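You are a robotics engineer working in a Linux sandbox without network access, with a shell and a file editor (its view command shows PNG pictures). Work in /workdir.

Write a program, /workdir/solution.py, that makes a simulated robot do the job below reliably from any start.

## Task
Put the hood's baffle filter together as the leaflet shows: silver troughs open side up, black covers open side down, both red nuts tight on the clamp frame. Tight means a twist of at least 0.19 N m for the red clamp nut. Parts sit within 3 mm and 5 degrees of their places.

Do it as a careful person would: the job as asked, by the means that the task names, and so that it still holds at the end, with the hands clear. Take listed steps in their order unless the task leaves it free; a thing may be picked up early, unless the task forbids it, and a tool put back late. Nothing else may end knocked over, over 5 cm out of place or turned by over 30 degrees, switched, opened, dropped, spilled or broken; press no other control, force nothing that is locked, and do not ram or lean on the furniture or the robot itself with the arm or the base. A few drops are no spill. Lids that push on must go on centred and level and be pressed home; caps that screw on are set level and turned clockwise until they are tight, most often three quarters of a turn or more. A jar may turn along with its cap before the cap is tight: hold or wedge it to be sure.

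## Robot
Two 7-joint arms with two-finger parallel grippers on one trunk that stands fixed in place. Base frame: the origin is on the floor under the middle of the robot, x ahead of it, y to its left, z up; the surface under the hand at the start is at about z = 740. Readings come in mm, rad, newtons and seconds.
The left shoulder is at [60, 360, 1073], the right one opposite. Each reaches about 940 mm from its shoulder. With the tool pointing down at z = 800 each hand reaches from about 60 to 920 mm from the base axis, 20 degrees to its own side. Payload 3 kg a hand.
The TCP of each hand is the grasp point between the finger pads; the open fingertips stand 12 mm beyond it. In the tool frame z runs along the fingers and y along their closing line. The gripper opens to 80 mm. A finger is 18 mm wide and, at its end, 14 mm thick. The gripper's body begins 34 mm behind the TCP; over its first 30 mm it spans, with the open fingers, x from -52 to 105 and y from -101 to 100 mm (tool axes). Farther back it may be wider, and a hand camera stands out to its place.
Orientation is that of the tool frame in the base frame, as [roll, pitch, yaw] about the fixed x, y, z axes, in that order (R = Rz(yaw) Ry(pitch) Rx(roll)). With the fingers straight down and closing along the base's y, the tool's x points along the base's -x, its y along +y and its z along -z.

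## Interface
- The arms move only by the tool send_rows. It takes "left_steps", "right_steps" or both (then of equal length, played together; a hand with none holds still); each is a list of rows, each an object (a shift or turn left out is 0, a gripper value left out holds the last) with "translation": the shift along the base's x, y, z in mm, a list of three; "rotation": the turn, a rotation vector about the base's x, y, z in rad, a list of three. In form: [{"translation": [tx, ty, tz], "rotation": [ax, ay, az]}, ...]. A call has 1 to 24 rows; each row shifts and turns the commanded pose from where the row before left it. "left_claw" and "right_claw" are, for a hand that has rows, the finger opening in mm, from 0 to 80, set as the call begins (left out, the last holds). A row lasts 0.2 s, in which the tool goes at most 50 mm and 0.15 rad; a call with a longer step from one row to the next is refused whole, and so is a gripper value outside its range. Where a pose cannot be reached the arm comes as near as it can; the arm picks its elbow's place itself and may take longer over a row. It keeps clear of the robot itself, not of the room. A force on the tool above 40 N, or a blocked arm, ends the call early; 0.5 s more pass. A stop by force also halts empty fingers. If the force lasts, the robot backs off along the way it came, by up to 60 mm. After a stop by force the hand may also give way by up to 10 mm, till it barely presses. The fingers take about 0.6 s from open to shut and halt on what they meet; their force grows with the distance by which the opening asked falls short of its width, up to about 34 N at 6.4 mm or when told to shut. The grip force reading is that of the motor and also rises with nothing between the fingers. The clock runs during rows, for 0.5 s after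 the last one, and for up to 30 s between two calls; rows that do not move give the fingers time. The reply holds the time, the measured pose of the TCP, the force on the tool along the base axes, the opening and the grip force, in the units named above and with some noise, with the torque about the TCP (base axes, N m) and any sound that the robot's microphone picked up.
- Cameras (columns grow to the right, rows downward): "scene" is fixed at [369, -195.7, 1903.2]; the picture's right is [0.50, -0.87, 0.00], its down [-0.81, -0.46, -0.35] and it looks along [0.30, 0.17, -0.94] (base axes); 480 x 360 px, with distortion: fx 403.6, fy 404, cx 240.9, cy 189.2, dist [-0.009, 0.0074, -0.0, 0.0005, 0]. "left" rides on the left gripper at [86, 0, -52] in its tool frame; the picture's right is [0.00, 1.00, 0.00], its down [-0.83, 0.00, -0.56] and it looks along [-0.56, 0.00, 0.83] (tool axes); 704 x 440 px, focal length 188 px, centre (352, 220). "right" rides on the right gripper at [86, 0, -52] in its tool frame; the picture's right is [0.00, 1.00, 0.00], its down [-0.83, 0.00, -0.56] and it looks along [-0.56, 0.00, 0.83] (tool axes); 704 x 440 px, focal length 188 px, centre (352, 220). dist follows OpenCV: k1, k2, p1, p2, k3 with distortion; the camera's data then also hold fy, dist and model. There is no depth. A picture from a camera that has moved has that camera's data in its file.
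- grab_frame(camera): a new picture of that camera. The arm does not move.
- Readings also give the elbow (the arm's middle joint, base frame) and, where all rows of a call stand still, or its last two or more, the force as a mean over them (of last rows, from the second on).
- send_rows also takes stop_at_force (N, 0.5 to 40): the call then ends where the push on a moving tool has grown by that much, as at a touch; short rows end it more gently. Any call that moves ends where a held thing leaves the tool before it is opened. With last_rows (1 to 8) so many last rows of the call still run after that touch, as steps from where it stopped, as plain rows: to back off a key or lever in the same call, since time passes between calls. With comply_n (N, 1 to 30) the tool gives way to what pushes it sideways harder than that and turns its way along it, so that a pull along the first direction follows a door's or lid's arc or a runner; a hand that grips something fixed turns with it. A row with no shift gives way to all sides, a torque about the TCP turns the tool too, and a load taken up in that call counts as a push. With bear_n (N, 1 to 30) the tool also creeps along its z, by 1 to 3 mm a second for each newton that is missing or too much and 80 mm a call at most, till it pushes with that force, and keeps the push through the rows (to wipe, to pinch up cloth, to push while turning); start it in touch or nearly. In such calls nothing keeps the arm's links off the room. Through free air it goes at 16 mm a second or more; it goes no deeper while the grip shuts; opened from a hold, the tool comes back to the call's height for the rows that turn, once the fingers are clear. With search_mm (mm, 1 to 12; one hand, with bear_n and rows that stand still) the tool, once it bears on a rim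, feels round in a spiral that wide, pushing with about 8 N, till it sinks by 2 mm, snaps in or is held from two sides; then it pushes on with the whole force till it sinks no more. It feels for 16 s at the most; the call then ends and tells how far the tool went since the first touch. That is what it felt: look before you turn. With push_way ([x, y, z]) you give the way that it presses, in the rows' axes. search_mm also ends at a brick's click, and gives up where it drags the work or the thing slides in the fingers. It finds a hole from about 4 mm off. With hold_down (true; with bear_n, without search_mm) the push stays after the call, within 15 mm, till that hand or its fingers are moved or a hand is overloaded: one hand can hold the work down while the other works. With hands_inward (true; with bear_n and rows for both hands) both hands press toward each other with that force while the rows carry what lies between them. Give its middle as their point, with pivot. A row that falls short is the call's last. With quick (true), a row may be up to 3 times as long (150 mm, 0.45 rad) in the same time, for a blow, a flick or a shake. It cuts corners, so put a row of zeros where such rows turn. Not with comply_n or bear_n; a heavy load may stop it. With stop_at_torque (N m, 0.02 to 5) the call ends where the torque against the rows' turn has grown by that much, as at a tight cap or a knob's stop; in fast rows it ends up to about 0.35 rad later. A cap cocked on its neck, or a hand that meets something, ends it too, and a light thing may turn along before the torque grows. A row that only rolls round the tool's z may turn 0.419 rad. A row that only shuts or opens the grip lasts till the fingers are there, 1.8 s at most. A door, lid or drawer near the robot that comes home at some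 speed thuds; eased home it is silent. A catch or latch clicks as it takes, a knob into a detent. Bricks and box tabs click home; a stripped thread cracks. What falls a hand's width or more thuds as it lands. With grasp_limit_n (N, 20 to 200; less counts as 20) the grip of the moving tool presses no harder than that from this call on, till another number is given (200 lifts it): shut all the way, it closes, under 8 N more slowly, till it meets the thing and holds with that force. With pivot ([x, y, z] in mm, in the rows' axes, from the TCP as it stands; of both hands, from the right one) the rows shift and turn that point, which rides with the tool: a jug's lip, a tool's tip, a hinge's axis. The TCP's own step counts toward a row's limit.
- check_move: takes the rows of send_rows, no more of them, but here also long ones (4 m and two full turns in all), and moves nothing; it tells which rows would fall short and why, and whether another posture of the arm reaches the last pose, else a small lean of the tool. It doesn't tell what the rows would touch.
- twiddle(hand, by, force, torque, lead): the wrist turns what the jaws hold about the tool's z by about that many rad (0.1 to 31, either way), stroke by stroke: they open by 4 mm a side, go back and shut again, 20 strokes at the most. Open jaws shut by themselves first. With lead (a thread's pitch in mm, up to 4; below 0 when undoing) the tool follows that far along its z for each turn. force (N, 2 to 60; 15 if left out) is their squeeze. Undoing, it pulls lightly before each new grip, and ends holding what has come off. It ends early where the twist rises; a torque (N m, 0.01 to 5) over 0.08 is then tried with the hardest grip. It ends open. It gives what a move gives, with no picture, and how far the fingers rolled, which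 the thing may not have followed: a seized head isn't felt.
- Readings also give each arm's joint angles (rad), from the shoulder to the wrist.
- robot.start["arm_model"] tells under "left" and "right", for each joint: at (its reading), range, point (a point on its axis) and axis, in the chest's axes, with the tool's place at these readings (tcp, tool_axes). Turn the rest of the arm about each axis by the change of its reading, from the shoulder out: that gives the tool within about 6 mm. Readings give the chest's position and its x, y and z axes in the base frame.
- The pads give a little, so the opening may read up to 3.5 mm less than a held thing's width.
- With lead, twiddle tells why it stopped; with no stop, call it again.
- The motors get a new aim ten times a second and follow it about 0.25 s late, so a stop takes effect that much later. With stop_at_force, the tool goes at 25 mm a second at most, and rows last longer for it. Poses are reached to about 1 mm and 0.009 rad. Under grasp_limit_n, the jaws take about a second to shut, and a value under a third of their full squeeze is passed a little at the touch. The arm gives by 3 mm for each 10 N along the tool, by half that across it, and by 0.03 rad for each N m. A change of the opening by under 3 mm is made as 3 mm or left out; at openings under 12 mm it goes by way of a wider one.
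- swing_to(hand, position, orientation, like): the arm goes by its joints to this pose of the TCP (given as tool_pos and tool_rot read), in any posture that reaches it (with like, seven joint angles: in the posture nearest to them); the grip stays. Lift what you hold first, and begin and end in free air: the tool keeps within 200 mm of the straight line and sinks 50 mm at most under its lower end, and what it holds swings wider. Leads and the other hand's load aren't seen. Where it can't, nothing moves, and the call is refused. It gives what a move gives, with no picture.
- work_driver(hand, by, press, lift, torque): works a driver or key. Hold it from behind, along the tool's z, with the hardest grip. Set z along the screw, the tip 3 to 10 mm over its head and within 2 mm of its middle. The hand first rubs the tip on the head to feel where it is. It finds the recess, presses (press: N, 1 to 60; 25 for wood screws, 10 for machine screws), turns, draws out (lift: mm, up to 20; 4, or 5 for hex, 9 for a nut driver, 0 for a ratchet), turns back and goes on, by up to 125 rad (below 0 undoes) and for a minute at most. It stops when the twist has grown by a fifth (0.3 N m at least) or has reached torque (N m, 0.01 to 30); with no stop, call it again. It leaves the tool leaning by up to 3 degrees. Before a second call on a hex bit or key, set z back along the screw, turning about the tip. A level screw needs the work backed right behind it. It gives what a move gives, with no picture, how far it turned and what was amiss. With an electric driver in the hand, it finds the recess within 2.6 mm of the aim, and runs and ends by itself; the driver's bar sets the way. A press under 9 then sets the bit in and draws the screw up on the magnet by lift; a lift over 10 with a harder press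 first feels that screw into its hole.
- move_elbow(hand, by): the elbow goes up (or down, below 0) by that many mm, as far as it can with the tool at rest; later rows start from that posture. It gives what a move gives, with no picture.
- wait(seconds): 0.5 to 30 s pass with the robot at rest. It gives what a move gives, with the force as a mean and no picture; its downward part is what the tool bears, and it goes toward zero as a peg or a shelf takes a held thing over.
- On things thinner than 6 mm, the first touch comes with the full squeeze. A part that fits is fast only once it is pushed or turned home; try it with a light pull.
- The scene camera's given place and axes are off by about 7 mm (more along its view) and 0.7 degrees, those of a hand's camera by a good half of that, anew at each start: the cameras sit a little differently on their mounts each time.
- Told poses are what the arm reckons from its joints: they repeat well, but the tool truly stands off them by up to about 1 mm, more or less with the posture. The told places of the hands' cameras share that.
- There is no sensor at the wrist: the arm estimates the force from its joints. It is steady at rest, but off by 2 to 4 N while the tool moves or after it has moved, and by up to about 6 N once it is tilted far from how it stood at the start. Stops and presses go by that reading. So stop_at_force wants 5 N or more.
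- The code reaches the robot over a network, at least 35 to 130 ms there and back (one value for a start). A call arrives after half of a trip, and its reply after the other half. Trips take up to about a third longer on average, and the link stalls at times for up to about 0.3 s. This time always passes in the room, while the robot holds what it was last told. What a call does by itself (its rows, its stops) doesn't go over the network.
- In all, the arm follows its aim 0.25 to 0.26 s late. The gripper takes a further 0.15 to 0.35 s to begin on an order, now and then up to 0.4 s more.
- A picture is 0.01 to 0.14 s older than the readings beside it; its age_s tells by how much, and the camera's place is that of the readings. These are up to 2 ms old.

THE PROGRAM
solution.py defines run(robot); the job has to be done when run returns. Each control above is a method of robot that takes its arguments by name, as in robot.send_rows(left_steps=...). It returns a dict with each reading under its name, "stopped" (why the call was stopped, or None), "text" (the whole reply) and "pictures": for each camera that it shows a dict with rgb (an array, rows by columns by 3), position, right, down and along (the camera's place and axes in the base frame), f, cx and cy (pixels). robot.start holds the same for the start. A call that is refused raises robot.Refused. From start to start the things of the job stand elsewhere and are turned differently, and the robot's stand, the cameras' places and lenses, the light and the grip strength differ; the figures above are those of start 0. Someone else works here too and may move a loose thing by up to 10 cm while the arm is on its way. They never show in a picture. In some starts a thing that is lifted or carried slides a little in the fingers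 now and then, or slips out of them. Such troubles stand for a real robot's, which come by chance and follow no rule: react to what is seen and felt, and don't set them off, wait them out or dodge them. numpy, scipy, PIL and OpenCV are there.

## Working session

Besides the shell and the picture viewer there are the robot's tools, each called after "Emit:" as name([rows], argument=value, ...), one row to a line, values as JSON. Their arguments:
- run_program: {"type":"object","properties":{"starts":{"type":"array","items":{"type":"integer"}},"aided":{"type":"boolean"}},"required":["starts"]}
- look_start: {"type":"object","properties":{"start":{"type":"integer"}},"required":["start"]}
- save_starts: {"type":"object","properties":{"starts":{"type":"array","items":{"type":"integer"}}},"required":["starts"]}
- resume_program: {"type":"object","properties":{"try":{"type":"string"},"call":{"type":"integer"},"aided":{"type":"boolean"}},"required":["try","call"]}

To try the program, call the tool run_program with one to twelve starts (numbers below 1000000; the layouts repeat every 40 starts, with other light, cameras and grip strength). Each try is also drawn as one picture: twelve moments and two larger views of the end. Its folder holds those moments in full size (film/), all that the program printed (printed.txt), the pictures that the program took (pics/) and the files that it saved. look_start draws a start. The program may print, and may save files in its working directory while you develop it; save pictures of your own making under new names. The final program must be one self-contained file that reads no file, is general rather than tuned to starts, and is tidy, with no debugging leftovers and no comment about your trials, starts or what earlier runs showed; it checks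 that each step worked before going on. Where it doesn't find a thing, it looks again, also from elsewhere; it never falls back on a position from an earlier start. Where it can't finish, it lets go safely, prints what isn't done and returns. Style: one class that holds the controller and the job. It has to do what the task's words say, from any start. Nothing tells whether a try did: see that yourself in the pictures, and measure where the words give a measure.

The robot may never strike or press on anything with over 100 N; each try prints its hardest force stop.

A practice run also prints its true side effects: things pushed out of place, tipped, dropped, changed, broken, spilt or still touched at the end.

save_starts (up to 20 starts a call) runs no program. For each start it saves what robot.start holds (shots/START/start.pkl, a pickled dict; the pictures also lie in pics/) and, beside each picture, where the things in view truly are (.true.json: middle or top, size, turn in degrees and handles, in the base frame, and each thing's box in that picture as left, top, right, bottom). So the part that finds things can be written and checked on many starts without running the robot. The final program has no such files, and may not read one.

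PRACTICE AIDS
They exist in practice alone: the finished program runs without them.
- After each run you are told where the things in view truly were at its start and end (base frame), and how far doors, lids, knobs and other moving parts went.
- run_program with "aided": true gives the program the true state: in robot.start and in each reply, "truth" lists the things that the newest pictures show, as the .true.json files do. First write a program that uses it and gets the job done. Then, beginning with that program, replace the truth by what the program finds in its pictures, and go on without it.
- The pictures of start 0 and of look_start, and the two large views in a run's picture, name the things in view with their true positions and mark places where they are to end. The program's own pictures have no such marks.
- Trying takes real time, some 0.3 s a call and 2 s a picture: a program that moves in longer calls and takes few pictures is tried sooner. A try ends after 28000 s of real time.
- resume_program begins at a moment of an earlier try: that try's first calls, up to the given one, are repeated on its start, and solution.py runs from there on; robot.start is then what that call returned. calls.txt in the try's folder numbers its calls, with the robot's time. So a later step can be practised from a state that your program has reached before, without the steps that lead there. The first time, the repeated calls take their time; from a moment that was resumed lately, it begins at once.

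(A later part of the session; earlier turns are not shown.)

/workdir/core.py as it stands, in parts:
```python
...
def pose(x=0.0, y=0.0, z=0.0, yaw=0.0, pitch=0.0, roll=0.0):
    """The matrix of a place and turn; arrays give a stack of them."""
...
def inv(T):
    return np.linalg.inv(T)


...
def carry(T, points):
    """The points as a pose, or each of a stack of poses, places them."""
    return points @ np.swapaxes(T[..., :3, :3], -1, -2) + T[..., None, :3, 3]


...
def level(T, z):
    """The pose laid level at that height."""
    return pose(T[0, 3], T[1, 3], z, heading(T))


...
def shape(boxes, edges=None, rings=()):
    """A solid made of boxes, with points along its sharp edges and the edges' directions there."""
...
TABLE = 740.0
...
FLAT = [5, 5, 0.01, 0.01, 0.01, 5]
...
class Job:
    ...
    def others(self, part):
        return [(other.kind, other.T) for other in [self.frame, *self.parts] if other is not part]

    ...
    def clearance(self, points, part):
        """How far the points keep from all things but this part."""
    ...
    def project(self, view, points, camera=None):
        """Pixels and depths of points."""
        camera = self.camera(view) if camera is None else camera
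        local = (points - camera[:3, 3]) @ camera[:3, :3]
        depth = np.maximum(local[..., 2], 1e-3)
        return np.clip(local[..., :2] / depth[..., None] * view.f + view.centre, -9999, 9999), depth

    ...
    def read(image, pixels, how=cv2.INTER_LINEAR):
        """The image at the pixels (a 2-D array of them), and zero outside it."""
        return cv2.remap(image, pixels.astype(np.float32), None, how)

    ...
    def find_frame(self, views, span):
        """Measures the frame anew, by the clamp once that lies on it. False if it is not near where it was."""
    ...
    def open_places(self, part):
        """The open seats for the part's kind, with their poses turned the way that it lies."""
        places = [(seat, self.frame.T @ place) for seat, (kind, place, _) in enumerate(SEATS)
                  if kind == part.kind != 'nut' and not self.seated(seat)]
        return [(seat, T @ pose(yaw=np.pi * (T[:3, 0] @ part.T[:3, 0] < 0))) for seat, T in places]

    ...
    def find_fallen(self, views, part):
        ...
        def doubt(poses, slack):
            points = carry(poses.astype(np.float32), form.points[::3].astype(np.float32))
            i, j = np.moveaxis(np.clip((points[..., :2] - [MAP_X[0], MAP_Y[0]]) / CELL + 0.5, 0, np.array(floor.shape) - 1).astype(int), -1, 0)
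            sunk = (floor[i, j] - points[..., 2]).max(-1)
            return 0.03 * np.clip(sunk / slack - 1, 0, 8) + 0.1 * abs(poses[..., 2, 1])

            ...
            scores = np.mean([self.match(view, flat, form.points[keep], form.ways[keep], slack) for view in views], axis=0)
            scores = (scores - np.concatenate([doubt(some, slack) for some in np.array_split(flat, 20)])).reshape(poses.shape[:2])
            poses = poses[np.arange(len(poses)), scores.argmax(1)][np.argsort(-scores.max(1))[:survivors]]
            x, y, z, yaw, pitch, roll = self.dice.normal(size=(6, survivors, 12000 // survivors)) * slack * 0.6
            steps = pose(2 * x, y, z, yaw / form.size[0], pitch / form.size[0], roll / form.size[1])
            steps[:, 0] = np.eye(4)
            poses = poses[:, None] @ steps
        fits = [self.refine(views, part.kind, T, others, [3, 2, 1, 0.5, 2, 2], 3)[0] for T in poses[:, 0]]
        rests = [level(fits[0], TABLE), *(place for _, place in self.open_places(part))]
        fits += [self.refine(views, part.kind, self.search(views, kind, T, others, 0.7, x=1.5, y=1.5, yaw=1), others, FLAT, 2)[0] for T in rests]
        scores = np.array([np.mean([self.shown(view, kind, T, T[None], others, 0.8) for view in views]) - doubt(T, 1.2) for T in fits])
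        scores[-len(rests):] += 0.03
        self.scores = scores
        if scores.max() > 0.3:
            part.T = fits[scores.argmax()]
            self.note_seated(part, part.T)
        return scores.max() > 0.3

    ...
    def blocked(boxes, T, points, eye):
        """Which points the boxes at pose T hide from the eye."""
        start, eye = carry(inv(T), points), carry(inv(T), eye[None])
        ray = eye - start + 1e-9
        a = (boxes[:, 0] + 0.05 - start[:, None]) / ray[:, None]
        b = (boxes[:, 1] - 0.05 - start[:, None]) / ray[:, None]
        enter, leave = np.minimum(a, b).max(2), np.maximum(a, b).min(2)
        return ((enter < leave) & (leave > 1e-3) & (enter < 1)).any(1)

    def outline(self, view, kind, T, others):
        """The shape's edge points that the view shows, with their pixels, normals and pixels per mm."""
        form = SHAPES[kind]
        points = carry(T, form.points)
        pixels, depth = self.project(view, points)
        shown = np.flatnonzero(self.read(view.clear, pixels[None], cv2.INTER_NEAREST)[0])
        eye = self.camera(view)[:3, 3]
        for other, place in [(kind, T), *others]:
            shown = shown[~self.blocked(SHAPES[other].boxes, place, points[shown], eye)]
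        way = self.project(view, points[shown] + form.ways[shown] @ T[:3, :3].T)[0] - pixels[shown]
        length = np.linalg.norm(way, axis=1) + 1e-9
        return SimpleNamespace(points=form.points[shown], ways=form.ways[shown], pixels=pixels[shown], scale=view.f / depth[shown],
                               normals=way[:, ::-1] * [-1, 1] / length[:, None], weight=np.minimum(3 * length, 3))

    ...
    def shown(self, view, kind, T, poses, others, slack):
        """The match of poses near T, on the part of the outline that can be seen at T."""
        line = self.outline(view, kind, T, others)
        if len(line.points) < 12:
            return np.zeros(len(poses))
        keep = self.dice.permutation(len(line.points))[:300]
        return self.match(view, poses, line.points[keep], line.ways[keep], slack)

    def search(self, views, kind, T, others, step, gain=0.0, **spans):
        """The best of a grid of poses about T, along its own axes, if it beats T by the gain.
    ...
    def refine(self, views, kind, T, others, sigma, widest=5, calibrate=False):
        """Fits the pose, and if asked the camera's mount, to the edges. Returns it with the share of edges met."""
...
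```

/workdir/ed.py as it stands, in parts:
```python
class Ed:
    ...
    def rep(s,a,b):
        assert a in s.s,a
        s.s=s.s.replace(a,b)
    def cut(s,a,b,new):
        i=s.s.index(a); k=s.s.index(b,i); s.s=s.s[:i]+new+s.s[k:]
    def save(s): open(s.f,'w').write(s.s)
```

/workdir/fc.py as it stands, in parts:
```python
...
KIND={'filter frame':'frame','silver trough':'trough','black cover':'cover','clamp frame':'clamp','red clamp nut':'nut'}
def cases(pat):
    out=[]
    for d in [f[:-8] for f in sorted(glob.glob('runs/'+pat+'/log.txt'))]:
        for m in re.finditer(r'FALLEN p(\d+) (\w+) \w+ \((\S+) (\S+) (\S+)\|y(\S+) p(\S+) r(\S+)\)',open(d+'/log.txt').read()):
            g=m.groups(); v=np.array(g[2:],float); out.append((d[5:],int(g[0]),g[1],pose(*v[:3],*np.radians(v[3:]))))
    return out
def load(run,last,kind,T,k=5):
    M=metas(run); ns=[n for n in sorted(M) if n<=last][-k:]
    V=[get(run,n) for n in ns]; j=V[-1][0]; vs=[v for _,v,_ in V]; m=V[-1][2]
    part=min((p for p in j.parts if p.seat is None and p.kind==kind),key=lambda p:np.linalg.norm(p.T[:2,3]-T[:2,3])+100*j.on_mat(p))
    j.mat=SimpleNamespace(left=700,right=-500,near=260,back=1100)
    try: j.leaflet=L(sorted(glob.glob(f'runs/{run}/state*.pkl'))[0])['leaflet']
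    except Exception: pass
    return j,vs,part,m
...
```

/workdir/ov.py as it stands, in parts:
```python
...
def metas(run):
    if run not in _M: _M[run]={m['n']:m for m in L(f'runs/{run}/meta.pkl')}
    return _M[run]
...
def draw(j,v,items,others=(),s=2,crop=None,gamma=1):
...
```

```bash
cd /workdir && cat dev_tail.py build.sh t3.py t3.sh fc.py lg.py ov.py ed.py; ls runs | tail -30
```

```text
# ======================= development wrapper =======================
import pickle, time, functools, traceback
KIND={'filter frame':'frame','silver trough':'trough','black cover':'cover','clamp frame':'clamp','red clamp nut':'nut'}
def txt(T):
    e=np.degrees(Rotation.from_matrix(T[:3,:3]).as_euler('xyz')); return '(%.1f %.1f %.1f|y%.1f p%.1f r%.1f)'%(*T[:3,3],e[2],e[1],e[0])
LIMIT=LIMIT_
class Dev(Job):
    def __init__(s,robot):
        s.f=open('log.txt','w'); s.depth=0; s.n=0; s.npic=0; s.meta=[]; s.ev=[]; s.maxel=0; s.quiet=0; s.drops=0
        Job.__init__(s,robot)
    def log(s,*a):
        if not s.quiet: print('  '*s.depth+' '.join(map(str,a)),file=s.f,flush=True)
    def call(s,control,**a):
        s.n+=1; s.state.pop('truth',None) if control=='grab_frame' else None
        try: st=Job.call(s,control,**a)
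        except s.robot.Refused as e: s.log('#%d REFUSED'%s.n,control,e); raise
        S=s.state; s.maxel=max(s.maxel,S['left_elbow'][1])
        notes=[l for l in S['text'].split('\n') if l and not l.startswith(('stops so far','left_','right_','chest','clock','right joints','left joints','truth'))]
        if control!='grab_frame':
            hs=[h for h in SIDE if h+'_steps' in a or a.get('hand')==h]
            opt={k:v for k,v in a.items() if not k.endswith('_steps') and k not in('position','orientation','like','hand','push_way')}
            for h in hs:
                s.log('#%d t%.0f %s %s%s %s'%(s.n,S['clock'],control[:5],h[0],len(a.get(h+'_steps',[])),txt(s.tool(h)@DOWN)),'e',(s.tool(h)-s.aim[h])[:3,3].round(1),'o',S[h+'_opening'],'F',S[h+'_contact_force'],'tz',S[h+'_wrist_torque'][2],'q3 %.2f q7 %.2f ey %d'%(S[h+'_joint angles'][2],S[h+'_joint angles'][6],S[h+'_elbow'][1]),opt or '')
            for l in notes: s.log('     >>',l[:260])
            for l in notes:
                for key in ('leant','out of reach','thud','other arm','limit at 40','leaves','left the'):
                    if key in l: s.ev.append('%s#%d'%(key.replace(' ','_'),s.n))
        return st
    def glide(s,goals,step=45,claw=None,**o):
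        h=s.held
        if h and not h.lost and s.holding():
            if not hasattr(h,'drop'):
                s.rng=getattr(s,'rng',None) or np.random.default_rng(int(s.state['clock']*1000)%99991)
                h.drop=s.rng.choice([1,1,1,1,2,3]) if s.rng.random()<DROP.get(h.part.kind,0) and s.drops<MAXDROP else -1
            if h.drop==0:
                s.drops+=1; s.ev.append('inject#%d'%s.n); s.log('INJECT')
                a,d=s.course(h.hand,s.aim[h.hand],goals[h.hand]); f=s.rng.uniform(.3,1)
                Job.glide(s,{h.hand:pose(*(a+f*d))@DOWN},step)
                h.part.T=s.tool(h.hand)@h.T; h.lost=True
                Job.follow(s,{h.hand:[s.aim[h.hand]]*2},HOLDS[h.part.kind].wide+8); Job.follow(s,{h.hand:[raised(s.aim[h.hand],20)]*3})
                Job.follow(s,{h.hand:[s.aim[h.hand]]},0); return 'slip'
            h.drop-=1
        return Job.glide(s,goals,step,claw,**o)
    def look(s,hand):
        v=Job.look(s,hand); p=s.state['pictures'][hand]; v.n=s.n
        cv2.imwrite('p%04d.png'%s.n,p['rgb'][...,::-1])
        s.meta.append(dict(n=s.n,hand=hand,pic={k:x for k,x in p.items() if k!='rgb'},tool=v.tool,opening=s.opening(hand),mount=s.mount[hand].copy(),truth=s.state.get('truth'),
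            parts=[(q.kind,q.T.copy(),q.seat) for q in [s.frame,*s.parts] if q],held=s.held and (s.held.part.kind,s.held.T.copy())))
        return v
    def true(s,kind,T):
        c=carry(T,np.array([[0,0,SHAPES[kind].size[2]/2]]))[0]
        L=[t for t in s.state.get('truth') or [] if KIND.get(t['name'])==kind]
        if not L: return ''
        t=min(L,key=lambda t:np.linalg.norm(c-t['centre']))
        return 'TRUE d%s yaw %.1f tilt %s'%((c-t['centre']).round(1),np.degrees(wrap(heading(T)-np.radians(t['yaw']+90*(kind in('trough','cover'))),np.pi)),t.get('tilt'))
    def refine(s,views,kind,T,others,sigma,*a,**k):
        R,share=Job.refine(s,views,kind,T,others,sigma,*a,**k)
        s.share=share; s.log('fit p%d'%views[-1].n,kind,txt(R),'share %.2f'%share,s.true(kind,R)); return R,share
    def find_fallen(s,views,part):
        s.quiet=1; ok=Job.find_fallen(s,views,part); s.quiet=0
        s.log('FALLEN p%d'%views[-1].n,part.kind,ok,txt(part.T),s.true(part.kind,part.T)); return ok
    def find_held(s,view,first=False):
        s.quiet=1; H=s.held.T; ok=Job.find_held(s,view,first); s.quiet=0; p=s.held.part
        s.log('fit p%d held'%view.n,p.kind,txt(p.T),'share %.2f'%s.share,'ch %.1f'%s.gap(p.kind,H,s.held.T),s.true(p.kind,p.T)); return ok
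    def read_map(s,top):
        cv2.imwrite('map%04d.png'%s.n,(255*np.dstack([top.taken,np.clip(top.light/3+.5,0,1),top.red])[::-1,::-1]).astype(np.uint8))
        Job.read_map(s,top)
        s.log('mat',[int(v) for v in vars(s.mat).values()],'leaflet',txt(s.leaflet))
        for p in [s.frame,*s.parts]: s.log(' ',p.kind,p.seat,txt(p.T))
    def fill(s,seat):
        pickle.dump({k:getattr(s,k) for k in('aim','mount','mat_green','mat','leaflet','frame','held','active','parts','tried')},open('state%04d.pkl'%s.n,'wb'))
        if sum(e.startswith(('RECOVER','UNSEATED','leant','other_arm')) for e in s.ev)>=LIMIT: raise RuntimeError('dev limit')
        return Job.fill(s,seat)
def traced(name,mark=None):
    def f(s,*a,**k):
        d=[]
        for x in a:
            if hasattr(x,'grip'): d.append('%s %s grip%s at%s'%(x.hand,x.part.kind,txt(x.grip@DOWN),txt(x.part.T))+(' goal'+txt(x.goal) if hasattr(x,'goal') else '')+(' shift%s'%x.shift.round() if hasattr(x,'shift') else ''))
            elif isinstance(x,(int,str)): d.append(str(x))
        s.log('>',name,*d); s.depth+=1
        if mark: s.ev.append(mark+'#%d'%s.n)
        try: r=getattr(Job,name)(s,*a,**k)
        finally: s.depth-=1
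        if isinstance(r,(bool,np.bool_)) and not r and name!='tighten': s.log('<',name,'FAILED'); s.ev.append('no_'+name+'#%d'%s.n)
        if name=='locate' and a[1].seat is None: s.ev.append('UNSEATED#%d'%s.n); s.log('< UNSEATED')
        return r
    setattr(Dev,name,f)
for n_,m_ in dict(calibrate=0,survey=0,pick=0,approach=0,set_in=0,locate=0,start_nut=0,drive=0,tighten=0,set_down='down',recover='RECOVER',shift_frame='shift',drag='drag').items(): traced(n_,m_)
def run(robot):
    j=Dev(robot)
    if RESUME:
        for k,v in pickle.loads(RESUME).items(): setattr(j,k,v)
        j.calibrate=lambda:None
    try: j.run()
    except Exception: print(traceback.format_exc()[-500:])
    pickle.dump(j.meta,open('meta.pkl','wb')); j.f.close()
    print('t%d calls %d elbow %d'%(j.state['clock'],j.n,j.maxel),' '.join(j.ev)[:300])
#!/bin/bash
# build.sh [state.pkl]   env: DROP (dict), MAXDROP, LIMIT
cd /workdir; (cat core.py; echo "LIMIT_=${LIMIT:-6}"; echo "DROP=${DROP:-dict()}"; echo "MAXDROP=${MAXDROP:-6}"; cat dev_tail.py) > solution.py
python - "$1" <<'P' >> solution.py
import sys
print('RESUME =',repr(open(sys.argv[1],'rb').read()) if sys.argv[1] else None)
P
python -c "import solution" && echo built
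from fc import *
C=cases(sys.argv[1]); k=int(sys.argv[2])
for run,n,kind,T in C[k::2]:
    j,vs,part,m=load(run,n,kind,T); t0=time.time(); j.find_frame(vs[:2],16); ok=j.find_fallen(vs,part); s=j.scores
    print(run[4:],n,kind[:2],ok,part.seat,'r%.0f'%np.degrees(unpack(part.T)[5]),versus(m,kind,part.T),'| %.2f mat %.2f seat %.2f'%(s[:12].max(),s[12],s[13:].max() if len(s)>13 else 0),'%.0fs'%(time.time()-t0),flush=True)
export OMP_NUM_THREADS=1 OPENBLAS_NUM_THREADS=1
(python t3.py "$1" 0 > ta.txt 2>&1 & python t3.py "$1" 1 > tb.txt 2>&1; wait); sort -V ta.txt tb.txt
from ov import *
import re,glob,sys,time
KIND={'filter frame':'frame','silver trough':'trough','black cover':'cover','clamp frame':'clamp','red clamp nut':'nut'}
def cases(pat):
    out=[]
    for d in [f[:-8] for f in sorted(glob.glob('runs/'+pat+'/log.txt'))]:
        for m in re.finditer(r'FALLEN p(\d+) (\w+) \w+ \((\S+) (\S+) (\S+)\|y(\S+) p(\S+) r(\S+)\)',open(d+'/log.txt').read()):
            g=m.groups(); v=np.array(g[2:],float); out.append((d[5:],int(g[0]),g[1],pose(*v[:3],*np.radians(v[3:]))))
    return out
def load(run,last,kind,T,k=5):
    M=metas(run); ns=[n for n in sorted(M) if n<=last][-k:]
    V=[get(run,n) for n in ns]; j=V[-1][0]; vs=[v for _,v,_ in V]; m=V[-1][2]
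    part=min((p for p in j.parts if p.seat is None and p.kind==kind),key=lambda p:np.linalg.norm(p.T[:2,3]-T[:2,3])+100*j.on_mat(p))
    j.mat=SimpleNamespace(left=700,right=-500,near=260,back=1100)
    try: j.leaflet=L(sorted(glob.glob(f'runs/{run}/state*.pkl'))[0])['leaflet']
    except Exception: pass
    return j,vs,part,m
def versus(m,kind,T):
    c=carry(T,np.array([[0,0,SHAPES[kind].size[2]/2]]))[0]
    t=min((t for t in m['truth'] if KIND.get(t['name'])==kind),key=lambda t:np.linalg.norm(c-t['centre']))
    lo=carry(T,corners(SHAPES[kind].hull[0]))[:,2]
    return 'd%s tilt %d/%.0f z[%.0f %.0f]'%((c-t['centre']).round().astype(int),t['tilt'],np.degrees(np.arccos(min(1,T[2,2]))),lo.min()-t['foot_top_z'][0],lo.max()-t['foot_top_z'][1])
import sys,re
# lg.py run from to [v]
run,a,b=sys.argv[1],int(sys.argv[2]),int(sys.argv[3]); mode=sys.argv[4] if len(sys.argv)>4 else ''
n=0
for l in open(f'runs/{run}/log.txt'):
    m=re.match(r'\s*(?:#|fit p)(\d+)',l)
    if m: n=int(m.group(1))
    if not a<=n<=b: continue
    l=l.strip()
    if l.startswith('#'):
        if mode=='f': continue
        if mode!='v':
            l=re.sub(r' e \[.*?\]','',l); l=re.sub(r' q3 \S+','',l); l=re.sub(r' ey \S+','',l); l=re.sub(r' t\d+ send_','',l); l=re.sub(r' tz \S+','',l); l=re.sub(r' q7 \S+','',l)
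    if l.startswith(('> approach','> check_seat','> set_in','> screw')): l=' '.join(l.split()[:4])
    if mode!='v' and re.match(r'(frame|trough|cover|nut|clamp) ',l) and mode!='m': continue
    l=re.sub(r' p-?0\.0 r-?0\.0','',l).replace("'",'').replace('stop_at_force: 7','saf').replace('share ','s').replace('TRUE ','').replace('fit ','').replace(', ',',')
    print(re.sub(r' +',' ',l)[:190])
from core import *
import core,pickle,sys
from vt import L,mont
def txt(T):
    e=np.degrees(Rotation.from_matrix(T[:3,:3]).as_euler('xyz')); return '(%.1f %.1f %.1f|y%.1f p%.1f r%.1f)'%(*T[:3,3],e[2],e[1],e[0])
_M={}
def metas(run):
    if run not in _M: _M[run]={m['n']:m for m in L(f'runs/{run}/meta.pkl')}
    return _M[run]
_S=L('shots/0/start.pkl')
def get(run,n,j=None):
    m=metas(run)[n]; j=j or Job(SimpleNamespace(start=_S)); j.mount[m['hand']]=m['mount']
    rgb=cv2.imread(f'runs/{run}/p{n:04d}.png')[...,::-1].copy()
    v=j.make_view(m['hand'],{**m['pic'],'rgb':rgb},m['tool'],m['opening']); v.rgb=rgb; v.n=n
    P=[SimpleNamespace(kind=k,T=T.copy(),seat=s) for k,T,s in m['parts']]
    if P: j.frame,j.parts=P[0],P[1:]
    return j,v,m
def draw(j,v,items,others=(),s=2,crop=None,gamma=1):
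    im=(255*(v.rgb/255.)**gamma).astype(np.uint8)
    im=cv2.resize(im,None,fx=s,fy=s,interpolation=cv2.INTER_CUBIC); A=[]
    for k,T in items:
        for a in j.outline(v,k,T,[o for o in [*items,*others] if o[1] is not T]).pixels:
            A.append(a); cv2.circle(im,tuple(np.round((a+.5)*s-.5).astype(int)),0 if s<3 else 1,(255,0,0),-1)
    if crop is True:
        A=np.array(A); crop=(*np.maximum(A.min(0)-12,0).astype(int),*(A.max(0)+12).astype(int))
    if crop: im=im[crop[1]*s:crop[3]*s,crop[0]*s:crop[2]*s]
    return im[::-1,::-1]
class Ed:
    def __init__(s,f): s.f=f; s.s=open(f).read()
    def rep(s,a,b):
        assert a in s.s,a
        s.s=s.s.replace(a,b)
    def cut(s,a,b,new):
        i=s.s.index(a); k=s.s.index(b,i); s.s=s.s[:i]+new+s.s[k:]
    def save(s): open(s.f,'w').write(s.s)
016_start0
017_start0
018_start0
019_start15
019_start19
019_start2
019_start23
019_start24
019_start26
019_start3
019_start30
019_start31
019_start35
019_start38
019_start5
020_start26
021_start0
021_start10
022_start0
022_start10
022_start2
022_start26
022_start3
022_start30
023_start1
023_start17
023_start20
023_start5
023_start7
023_start9
```

```bash
cd /workdir && cat > e1.py <<'E'
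from ed import Ed
e=Ed('core.py')
e.cut("        rests = [level(fits[0], TABLE)","        self.scores = scores","""        rests = [level(fits[0], TABLE), *(place for _, place in self.open_places(part))]
        rests = [self.search(views, kind, T, others, 0.7, x=1.5, y=1.5, yaw=1) for T in rests]
        rests = [level(self.refine(views, part.kind, T, others, FLAT, 2)[0], T[2, 3]) for T in rests]
        rests = [T for T in rests if self.clearance(carry(T, form.points), part) > -1.2]
        fits += rests
        scores = np.array([np.mean([self.shown(view, kind, T, T[None], others, 0.8) for view in views]) - doubt(T, 1.2) for T in fits])
        scores[len(fits) - len(rests):] += 0.08
""")
e.save()
s=open('t3.py').read()
s=s.replace("'| %.2f mat %.2f seat %.2f'%(s[:12].max(),s[12],s[13:].max() if len(s)>13 else 0)","'| %.2f'%s[:12].max(),s[12:].round(2)")
open('t3.py','w').write(s)
E
python e1.py && timeout 570 bash t3.sh '023*'
```

```text
start1 64 tr True None r4 d[-1  0  0] tilt 16/16 z[-1 0] | 0.62 [0.15 0.11 0.1  0.12] 7s
start1 125 tr True None r-1 d[-1  4 -1] tilt 9/9 z[-0 0] | 0.49 [0.11 0.11] 8s
start5 156 tr True None r1 d[0 0 0] tilt 16/16 z[0 1] | 0.54 [0.12 0.11] 7s
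start5 321 co True None r-13 d[-1  1 -1] tilt 0/13 z[-5 4] | 0.52 [0.5 0.2] 6s
start5 362 co True None r0 d[0 0 0] tilt 0/0 z[0 0] | 0.73 [0.78 0.12] 6s
start5 422 cl True None r-9 d[ 0  1 -1] tilt 9/9 z[-1 -1] | 0.60 [0.15] 15s
start7 90 tr True None r-0 d[-1  1 -1] tilt 10/10 z[-0 -1] | 0.64 [ 0.24 -0.04] 7s
start7 116 tr True None r1 d[-2  1  0] tilt 10/10 z[-0 0] | 0.62 [0.15 0.12] 7s
start7 203 tr True None r0 d[0 0 0] tilt 0/0 z[0 0] | 0.73 [0.79 0.18] 6s
start7 226 tr True None r0 d[-1  0  0] tilt 0/0 z[0 0] | 0.69 [0.78 0.08] 6s
start7 255 tr True None r0 d[-1  0  0] tilt 0/0 z[0 0] | 0.64 [0.68 0.18] 6s
start7 367 co True None r-3 d[-1  1  0] tilt 0/3 z[-1 0] | 0.59 [0.15] 6s
start9 68 tr True None r1 d[ 0  1 -1] tilt 9/9 z[-0 0] | 0.47 [0.32 0.11] 7s
start9 96 tr True None r5 d[1 1 0] tilt 12/11 z[-1 -0] | 0.57 [0.09 0.1  0.11] 7s
start9 131 tr True 1 r0 d[1 1 0] tilt 0/0 z[0 0] | 0.53 [0.56 0.11 0.12] 7s
start9 168 tr True 2 r0 d[1 1 0] tilt 0/0 z[0 0] | 0.52 [0.59 0.19] 8s
start9 216 tr True None r-4 d[ 0  1 -1] tilt 0/4 z[-3 2] | 0.43 [0.3] 7s
start9 243 co True None r0 d[1 0 0] tilt 0/0 z[0 0] | 0.69 [0.76 0.11 0.13 0.11] 6s
start9 290 co True None r17 d[ 0  1 -1] tilt 18/20 z[-1 0] | 0.59 [0.15 0.25 0.22] 7s
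start9 385 co True None r-5 d[1 1 0] tilt 9/10 z[-1 1] | 0.50 [0.15 0.18 0.15] 7s
start17 67 tr True None r-14 d[ 0 -1  0] tilt 16/16 z[-1 0] | 0.58 [0.1  0.09 0.1 ] 7s
start20 147 tr True None r0 d[-1  1  0] tilt 0/0 z[0 0] | 0.63 [0.71 0.15] 7s
start20 173 tr True None r-0 d[-1  1  1] tilt 0/0 z[0 1] | 0.63 [-0.] 7s
start20 254 co True None r-3 d[-1  1  0] tilt 0/3 z[-2 0] | 0.64 [0.02 0.14] 6s
start20 292 co True None r-4 d[-2  1 -1] tilt 6/7 z[-2 1] | 0.66 [0.4  0.19] 7s
start20 333 co True None r0 d[-1  0  0] tilt 0/0 z[0 0] | 0.82 [0.86 0.09] 6s
```

```bash
cd /workdir && cat t4.py; python - <<'E'
from fc import *
for run,n in (('023_start5',321),('023_start7',367),('023_start9',216),('023_start20',173),('023_start20',254),('023_start20',292)):
    m=metas(run)[n]
    print(run,n)
    fr=[t for t in m['truth'] if t['name']=='filter frame'][0]
    F=pose(*fr['centre'][:2],740,np.radians(fr['yaw']))
    for t in m['truth']:
        if t['name'] in KIND and t is not fr:
            c=carry(inv(F),np.array([t['centre']]))[0]
            if abs(c[:2]).max()<130: print('   ',t['name'],c.round(1),'yaw %.1f'%(t['yaw']-fr['yaw']),'tilt',t['tilt'],t['foot_top_z'])
    print('   believed',[(k,s) for k,T,s in m['parts'] if s is not None])
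E
```

```text
from fc import *
rows=[]
want=[a.split(':') for a in sys.argv[1:]]
for run,n,kind,T in cases('0[2-9]*'):
    if [run,str(n)] not in want: continue
    j,vs,part,m=load(run,n,kind,T); ims=[]
    for v in [vs[k] for k in (4,0,3,2)]:
        c=j.project(v,carry(T,np.array([[0,0,7.]])))[0][0].astype(int); c=np.clip(c,100,[604,340])
        im=cv2.resize((255*(v.rgb[c[1]-100:c[1]+100,c[0]-100:c[0]+100]/255)**.8).astype(np.uint8),None,fx=2,fy=2,interpolation=cv2.INTER_CUBIC); ims.append(im[::-1,::-1])
    rows.append(np.hstack(ims))
cv2.imwrite('v/a.png',np.vstack(rows)[...,::-1])
023_start5 321
    silver trough [81.   0.2 11. ] yaw 180.0 tilt 0 [744.0, 758.0]
    silver trough [26.7  0.  11. ] yaw 0.0 tilt 0 [744.0, 758.0]
    silver trough [-27.4  -1.2  11. ] yaw 0.0 tilt 0 [744.0, 758.0]
    silver trough [-81.   -0.2  11. ] yaw 1.0 tilt 0 [744.0, 758.0]
    black cover [54.3  0.2 18. ] yaw 180.0 tilt 0 [751.0, 765.0]
    black cover [-53.4  -0.   18. ] yaw 0.0 tilt 0 [751.0, 765.0]
   believed [('trough', 0), ('trough', 2), ('trough', 1), ('trough', 3), ('cover', 4)]
023_start7 367
    silver trough [-26.7  -0.5  11. ] yaw 0.0 tilt 0 [744.0, 758.0]
    silver trough [-80.8  -0.2  11. ] yaw 0.0 tilt 0 [744.0, 758.0]
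    silver trough [27.4 -0.7 11. ] yaw 0.0 tilt 0 [744.0, 758.0]
    silver trough [80.6 -0.8 11. ] yaw -180.0 tilt 0 [744.0, 758.0]
    black cover [-54.1   0.3  18. ] yaw -180.0 tilt 0 [751.0, 765.0]
    black cover [53.2 -0.1 18. ] yaw -180.0 tilt 0 [751.0, 765.0]
    black cover [-44.   71.7  32. ] yaw 5.0 tilt 0 [765.0, 780.0]
   believed [('trough', 2), ('trough', 1), ('trough', 0), ('cover', 5), ('cover', 4), ('trough', 3)]
023_start9 216
    silver trough [ 79.5 -15.8  20. ] yaw 1.0 tilt 9 [740.0, 779.0]
    silver trough [27.   0.1 11. ] yaw 0.0 tilt 0 [744.0, 758.0]
    silver trough [-28.  -0.  11.] yaw 180.0 tilt 0 [744.0, 758.0]
    silver trough [-81.    0.8  11. ] yaw 180.0 tilt 0 [744.0, 758.0]
   believed [('trough', 0), ('trough', 2), ('trough', 1)]
023_start20 173
    silver trough [27.1  0.1 11. ] yaw 0.0 tilt 0 [744.0, 758.0]
    silver trough [80.2  0.4 11. ] yaw 0.0 tilt 0 [744.0, 758.0]
    silver trough [-27.1  -0.1  11. ] yaw 180.0 tilt 0 [744.0, 758.0]
    silver trough [-108.5   24.6   32. ] yaw 78.0 tilt 0 [765.0, 779.0]
   believed [('trough', 2), ('trough', 0), ('trough', 1)]
023_start20 254
    silver trough [27.1  0.1 11. ] yaw 0.0 tilt 0 [744.0, 758.0]
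    silver trough [80.2  0.4 11. ] yaw 1.0 tilt 0 [744.0, 758.0]
    silver trough [-27.1  -0.1  11. ] yaw 181.0 tilt 0 [744.0, 758.0]
    silver trough [-81.2  -0.3  11. ] yaw 181.0 tilt 0 [744.0, 758.0]
    black cover [54.1  0.2 18. ] yaw 1.0 tilt 0 [751.0, 765.0]
    black cover [ 46.1 -72.4  32. ] yaw 4.0 tilt 0 [765.0, 780.0]
   believed [('trough', 2), ('trough', 0), ('trough', 1), ('trough', 3), ('cover', 4)]
023_start20 292
    silver trough [27.1  0.1 11. ] yaw 0.0 tilt 0 [744.0, 758.0]
    silver trough [80.2  0.4 11. ] yaw 1.0 tilt 0 [744.0, 758.0]
    silver trough [-27.1  -0.1  11. ] yaw 181.0 tilt 0 [744.0, 758.0]
    silver trough [-81.2  -0.3  11. ] yaw 181.0 tilt 0 [744.0, 758.0]
    black cover [53.1  0.3 18. ] yaw 1.0 tilt 0 [751.0, 765.0]
    black cover [-53.3 -16.3  24. ] yaw 1.0 tilt 6 [747.0, 781.0]
   believed [('trough', 2), ('trough', 0), ('trough', 1), ('trough', 3), ('cover', 4)]
```

```bash
cd /workdir && cat > t5.py <<'E'
from fc import *
run,n=sys.argv[1],int(sys.argv[2])
c=[c for c in cases(run) if c[1]==n][0]
j,vs,part,m=load(*c); j.find_frame(vs[:2],16); others=j.others(part)
place=min((T for _,T in j.open_places(part)),key=lambda T:np.linalg.norm((T-c[3])[:2,3]))
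T=j.search(vs,part.kind,place,others,.5,x=1.5,y=1.5,z=1,yaw=1)
for k in range(5):
    print([round(x,2) for x in (j.refine(vs[k:k+1],part.kind,T,others,[.01]*6,2)[1],j.shown(vs[k],part.kind,T,T[None],others,.8)[0])],end=' ')
print(j.refine(vs[:2],part.kind,T,others,[1,1,.5,.3,.3,1],2)[1])
ims=[]
for v in vs[:2]+vs[3:4]:
    im=draw(j,v,[(part.kind,T)],others,s=3,crop=True,gamma=.6); im2=draw(j,v,[(part.kind,T)],others,s=3,crop=True,gamma=.6)
    ims.append(im)
H=max(i.shape[0] for i in ims)
cv2.imwrite('v/a.png',np.hstack([np.pad(i,((0,H-i.shape[0]),(0,4),(0,0))) for i in ims])[...,::-1])
E
python t5.py 023_start5 321
```

```text
[np.float64(0.47), np.float32(0.57)] [np.float64(0.75), np.float32(0.77)] [np.float64(0.54), np.float32(0.62)] [np.float64(0.77), np.float32(0.65)] [np.float64(0.25), np.float32(0.57)] 0.5824269774083094
```

View /workdir/v/a.png

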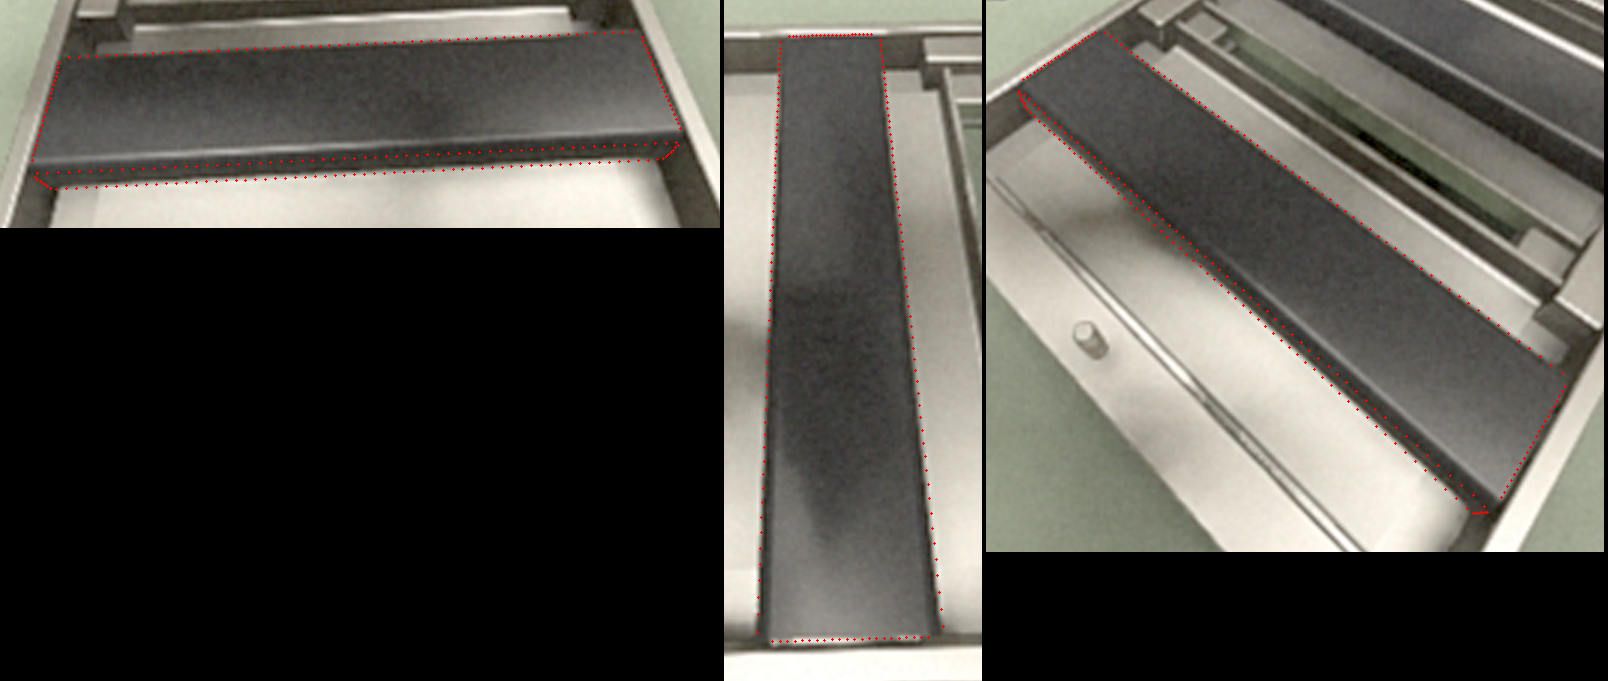

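```bash
cd /workdir && cat > e1.py <<'E'
from ed import Ed
e=Ed('core.py')
e.rep("""        start, eye = carry(inv(T), points), carry(inv(T), eye[None])
""","""        start, eye = carry(inv(T), points), carry(inv(T), np.atleast_2d(eye))
""")
e.rep("""        way = self.project(view, points[shown] + form.ways""","""        if kind == 'cover':  # Its rounded bends show only against the background.
            bend = (form.points[shown, 2] > 12) & (form.ways[shown, 0] != 0)
            shown = shown[~(bend & self.blocked(form.boxes, T, points[shown], 2 * points[shown] - eye))]
        way = self.project(view, points[shown] + form.ways""")
e.save()
E
python e1.py && python t5.py 023_start5 321; sed -i 's/^for run,n,kind,T in C\[k::2\]:/if len(sys.argv)>3: C=[c for c in C if c[2] in sys.argv[3]]\nfor run,n,kind,T in C[k::2]:/' t3.py; sed -i 's/ 0 > ta/ 0 $2 > ta/; s/ 1 > tb/ 1 $2 > tb/' t3.sh; timeout 500 bash t3.sh '02[23]*' cover
```

```text
[np.float64(0.66), np.float32(0.69)] [np.float64(0.67), np.float32(0.76)] [np.float64(0.45), np.float32(0.74)] [np.float64(0.91), np.float32(0.77)] [np.float64(0.34), np.float32(0.73)] 0.6640989170422746
start5 321 co True 5 r0 d[0 1 0] tilt 0/0 z[0 0] | 0.52 [0.57 0.24] 6s
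start5 362 co True None r0 d[0 0 0] tilt 0/0 z[0 0] | 0.77 [0.81 0.08] 6s
start7 367 co True None r-1 d[-1  1  0] tilt 0/1 z[-0 -1] | 0.64 [0.15] 6s
start9 243 co True None r0 d[1 0 0] tilt 0/0 z[0 0] | 0.80 [0.85 0.12 0.15 0.14] 5s
start9 290 co True None r15 d[ 0  0 -1] tilt 18/19 z[-1 -0] | 0.64 [0.12 0.24 0.26] 6s
start9 385 co True None r-1 d[1 0 0] tilt 9/9 z[0 -1] | 0.53 [0.11 0.21 0.12] 6s
start20 254 co True None r-3 d[-1  1  0] tilt 0/3 z[-1 -0] | 0.66 [0.25 0.13] 6s
start20 292 co True None r-3 d[-2  0 -1] tilt 6/7 z[-2 0] | 0.70 [0.37 0.19] 6s
start20 333 co True None r0 d[-1  0  0] tilt 0/0 z[0 0] | 0.87 [0.96 0.08] 5s
```

```bash
cd /workdir && python lg.py 023_start7 178 222 | cut -c1-170
```

```text
#178 l3 (866.9 250.2 775.5|y-34.7 p-15.1 r-0.0) o 0.0 F [0.4,-0.1,1.6]
#179 l5 (867.1 249.4 756.7|y-34.7 p-15.1 r-0.0) o 0.0 F [2.2,0.0,2.8] {saf}
#180 l3 (867.2 249.3 756.6|y-34.7 p-15.2 r-0.0) o 0.0 F [1.0,-0.2,5.3] {bear_n: 6}
#181 l7 (867.5 293.0 756.8|y-34.8 p-15.3 r-0.0) o 0.0 F [1.8,-3.2,5.8] {bear_n: 6}
#182 l9 (866.8 293.8 856.4|y-34.7 p-15.1 r0.0) o 0.0 F [1.0,0.3,-0.1]
> pick left trough grip(-25.0 19.2 21.5|y0.0 p-16.0 r-0.0) at(907.0 349.7 740.0|y55.1)
> approach left trough
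#183 l14 (876.9 341.3 857.4|y55.3 p-15.8 r-0.2) o 18.0 F [0.6,0.7,0.7] {left_claw: 18}
p184 trough (908.7 347.2 740.0|y54.1) s0.93 d[-0.3 0.2 0. ] yaw 0.1 tilt 0
#185 l4 (878.3 339.7 793.9|y54.4 p-15.8 r-0.1) o 18.0 F [1.0,0.4,3.3]
p186 trough (909.0 347.4 740.0|y54.1) s0.83 d[0. 0.4 0. ] yaw 0.1 tilt 0
#187 l3 (878.4 338.4 780.7|y53.7 p-15.9 r0.4) o 18.0 F [1.3,0.1,2.1]
#188 l3 (878.5 338.1 781.4|y54.2 p-15.8 r-0.1) o 18.0 F [-0.1,1.4,0.6]
#189 l5 (878.7 339.0 761.3|y54.3 p-15.8 r-0.1) o 18.0 F [0.8,-0.2,2.4] {saf}
#190 l1 (878.8 338.9 761.4|y54.2 p-15.8 r-0.1) o 2.4 F [0.5,-0.2,2.7] {left_claw: 0}
#191 l6 (879.2 338.1 806.7|y54.2 p-15.8 r-0.2) o 0.0 F [1.1,0.7,-1.5]
>> stopped in row 4 (left hand): the held thing left the tool; the commanded pose is now the measured one
> recover
> locate left
#192 l6 (879.0 337.8 860.4|y54.3 p-15.8 r-0.1) o 0.0 F [2.0,0.2,1.0]
#193 l18 (826.1 278.8 860.1|y-51.9 p0.2 r0.1) o 79.7 F [0.5,2.2,1.9] {left_claw: 80}
#195 l14 (826.2 278.6 860.4|y39.9 p0.0 r0.2) o 79.7 F [0.4,-0.4,0.1] {left_claw: 80}
p196 frame (697.1 -15.5 739.3|y102.1) s0.00 d[-0.9 -1.5 -0.7] yaw 0.1 tilt 0
#197 l7 (825.9 278.2 859.8|y79.9 p0.1 r0.1) o 79.7 F [1.0,0.9,1.2] {left_claw: 80}
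#199 t312 swing l0 (825.9 278.6 860.2|y79.9 p0.0 r0.1) o 79.7 F [1.3,-1.1,1.1]
#200 l13 (825.7 276.8 859.8|y-6.1 p0.3 r0.1) o 79.7 F [0.2,0.2,1.2] {left_claw: 80}
#202 l13 (825.9 276.6 859.9|y-92.2 p0.2 r0.1) o 79.7 F [1.6,0.2,0.6] {left_claw: 80}
FALLEN p203 trough True (907.7 347.2 740.0|y54.0) d[-0.3 0.2 0. ] yaw 0.0 tilt 0
< UNSEATED
< pick FAILED
> pick left trough grip(-40.0 19.3 21.5|y-0.0 p-16.0 r0.0) at(907.7 347.2 740.0|y54.0)
> approach left trough
#204 t326 swing l0 (825.9 276.3 859.8|y-92.1 p0.1 r-0.0) o 79.7 F [0.3,0.9,0.5]
#205 l23 (867.8 327.3 861.8|y53.9 p-15.7 r0.1) o 18.2 F [1.8,-0.4,2.1] {left_claw: 18}
p206 trough (907.8 347.5 740.0|y54.0) s0.91 d[-0.2 0.5 0. ] yaw -0.0 tilt 0
#207 l4 (868.0 327.5 797.6|y53.9 p-15.7 r0.1) o 18.2 F [2.7,-1.0,2.6]
p208 trough (907.8 347.4 740.0|y53.9) s0.65 d[-0.2 0.4 0. ] yaw -0.1 tilt 0
#209 l4 (869.2 326.7 781.5|y53.9 p-16.2 r-0.1) o 18.2 F [0.8,-0.2,2.0]
#210 l5 (869.2 326.1 761.7|y53.9 p-16.2 r-0.1) o 18.2 F [2.6,2.2,2.9] {saf}
#211 l1 (869.1 326.1 761.9|y53.9 p-16.1 r-0.1) o 1.9 F [2.8,2.3,2.9] {left_claw: 0}
#212 l6 (868.4 326.6 814.1|y53.9 p-16.2 r-0.1) o 1.9 F [1.4,-0.7,-2.2]
p213 held trough (906.3 347.7 792.2|y53.9 p-0.1 r0.0) s0.75 ch 0.6 d[-0.7 -0.3 0.2] yaw -0.1 tilt 0
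> set_in left trough
#214 l12 (793.0 238.3 815.2|y53.8 p-16.4 r-0.4) o 0.0 F [1.9,0.3,1.4]
>> stopped in row 5 (left hand): the held thing left the tool; the commanded pose is now the measured one
> recover
> locate left
#215 l5 (792.9 238.2 859.9|y53.9 p-16.4 r-0.3) o 0.0 F [3.3,0.6,-0.3]
#216 l18 (798.0 234.8 859.6|y-55.3 p-0.2 r0.2) o 79.4 F [1.4,2.8,2.4] {left_claw: 80}
#218 l14 (797.9 235.1 859.3|y36.3 p0.0 r-0.2) o 79.4 F [2.6,1.2,0.7] {left_claw: 80}
p219 frame (698.2 -14.3 740.5|y102.2) s0.79 d[ 0.2 -0.3 0.5] yaw 0.2 tilt 0
#220 t351 swing l0 (798.2 234.6 860.0|y36.3 p-0.1 r-0.3) o 79.4 F [-0.1,0.5,0.5]
#221 l8 (798.2 235.9 858.6|y76.2 p0.0 r0.1) o 79.4 F [1.3,0.2,0.8] {left_claw: 80}
```

```bash
cd /workdir && for d in runs/01[6-9]* runs/02*; do grep -B6 -H "left the tool" $d/log.txt 2>/dev/null | grep -E "#[0-9]+ |left the|INJECT" | tail -n 40 | awk -v d=$d '/left the/{print d, prev2; print "      ", prev} {prev2=prev; prev=$0}' | sed -E 's/runs\/[^ ]*log.txt-//; s/ e \[.*\] o/ o/; s/ F \[.*//; s/ +/ /g' ; done | cut -c1-150
```

```text
runs/021_start0 #1092 t1343 send_ l4 (660.7 -7.9 812.6|y-6.5 p28.4 r-0.2) o 39.6
 #1093 t1346 send_ l23 (706.9 338.1 814.3|y-9.3 p33.0 r-0.4) o 0.0
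runs/021_start0 #1448 t1806 send_ l6 (675.9 251.5 809.0|y-2.6 p0.0 r-0.0) o 39.4
 #1450 t1808 send_ l13 (644.0 61.5 811.2|y-5.2 p0.6 r0.1) o 17.0
runs/021_start10 #53 t97 send_ l3 (691.3 37.0 784.6|y-90.8 p-0.8 r-0.1) o 2.4
 #54 t98 send_ l3 (691.6 36.5 785.2|y-90.8 p-0.9 r-0.1) o 0.0
runs/022_start0 #45 t90 send_ l1 (463.8 53.1 757.0|y-54.4 p0.2 r-0.1) o 2.4
 #46 t91 send_ l6 (463.7 53.4 801.4|y-54.5 p0.0 r-0.1) o 0.0
runs/022_start10 #83 t136 send_ l6 (588.4 240.8 808.4|y-87.9 p-0.3 r-0.0) o 2.4
 #85 t139 send_ l10 (637.1 67.0 810.3|y-90.2 p-1.0 r-0.5) o 0.0
runs/022_start30 #69 t127 send_ l6 (493.9 372.4 808.3|y38.1 p0.1 r-0.0) o 2.5
 #71 t129 send_ l24 (536.6 325.0 808.8|y9.3 p0.1 r0.0) o 0.0
runs/023_start7 #190 t298 send_ l1 (878.8 338.9 761.4|y54.2 p-15.8 r-0.1) o 2.4
 #191 t299 send_ l6 (879.2 338.1 806.7|y54.2 p-15.8 r-0.2) o 0.0
runs/023_start7 #212 t338 send_ l6 (868.4 326.6 814.1|y53.9 p-16.2 r-0.1) o 1.9
 #214 t340 send_ l12 (793.0 238.3 815.2|y53.8 p-16.4 r-0.4) o 0.0
runs/023_start9 #224 t364 send_ l1 (513.1 -250.2 756.8|y-73.2 p-0.1 r-0.0) o 39.3
 #225 t365 send_ l6 (512.8 -249.3 807.5|y-73.3 p-0.2 r0.3) o 29.4
```

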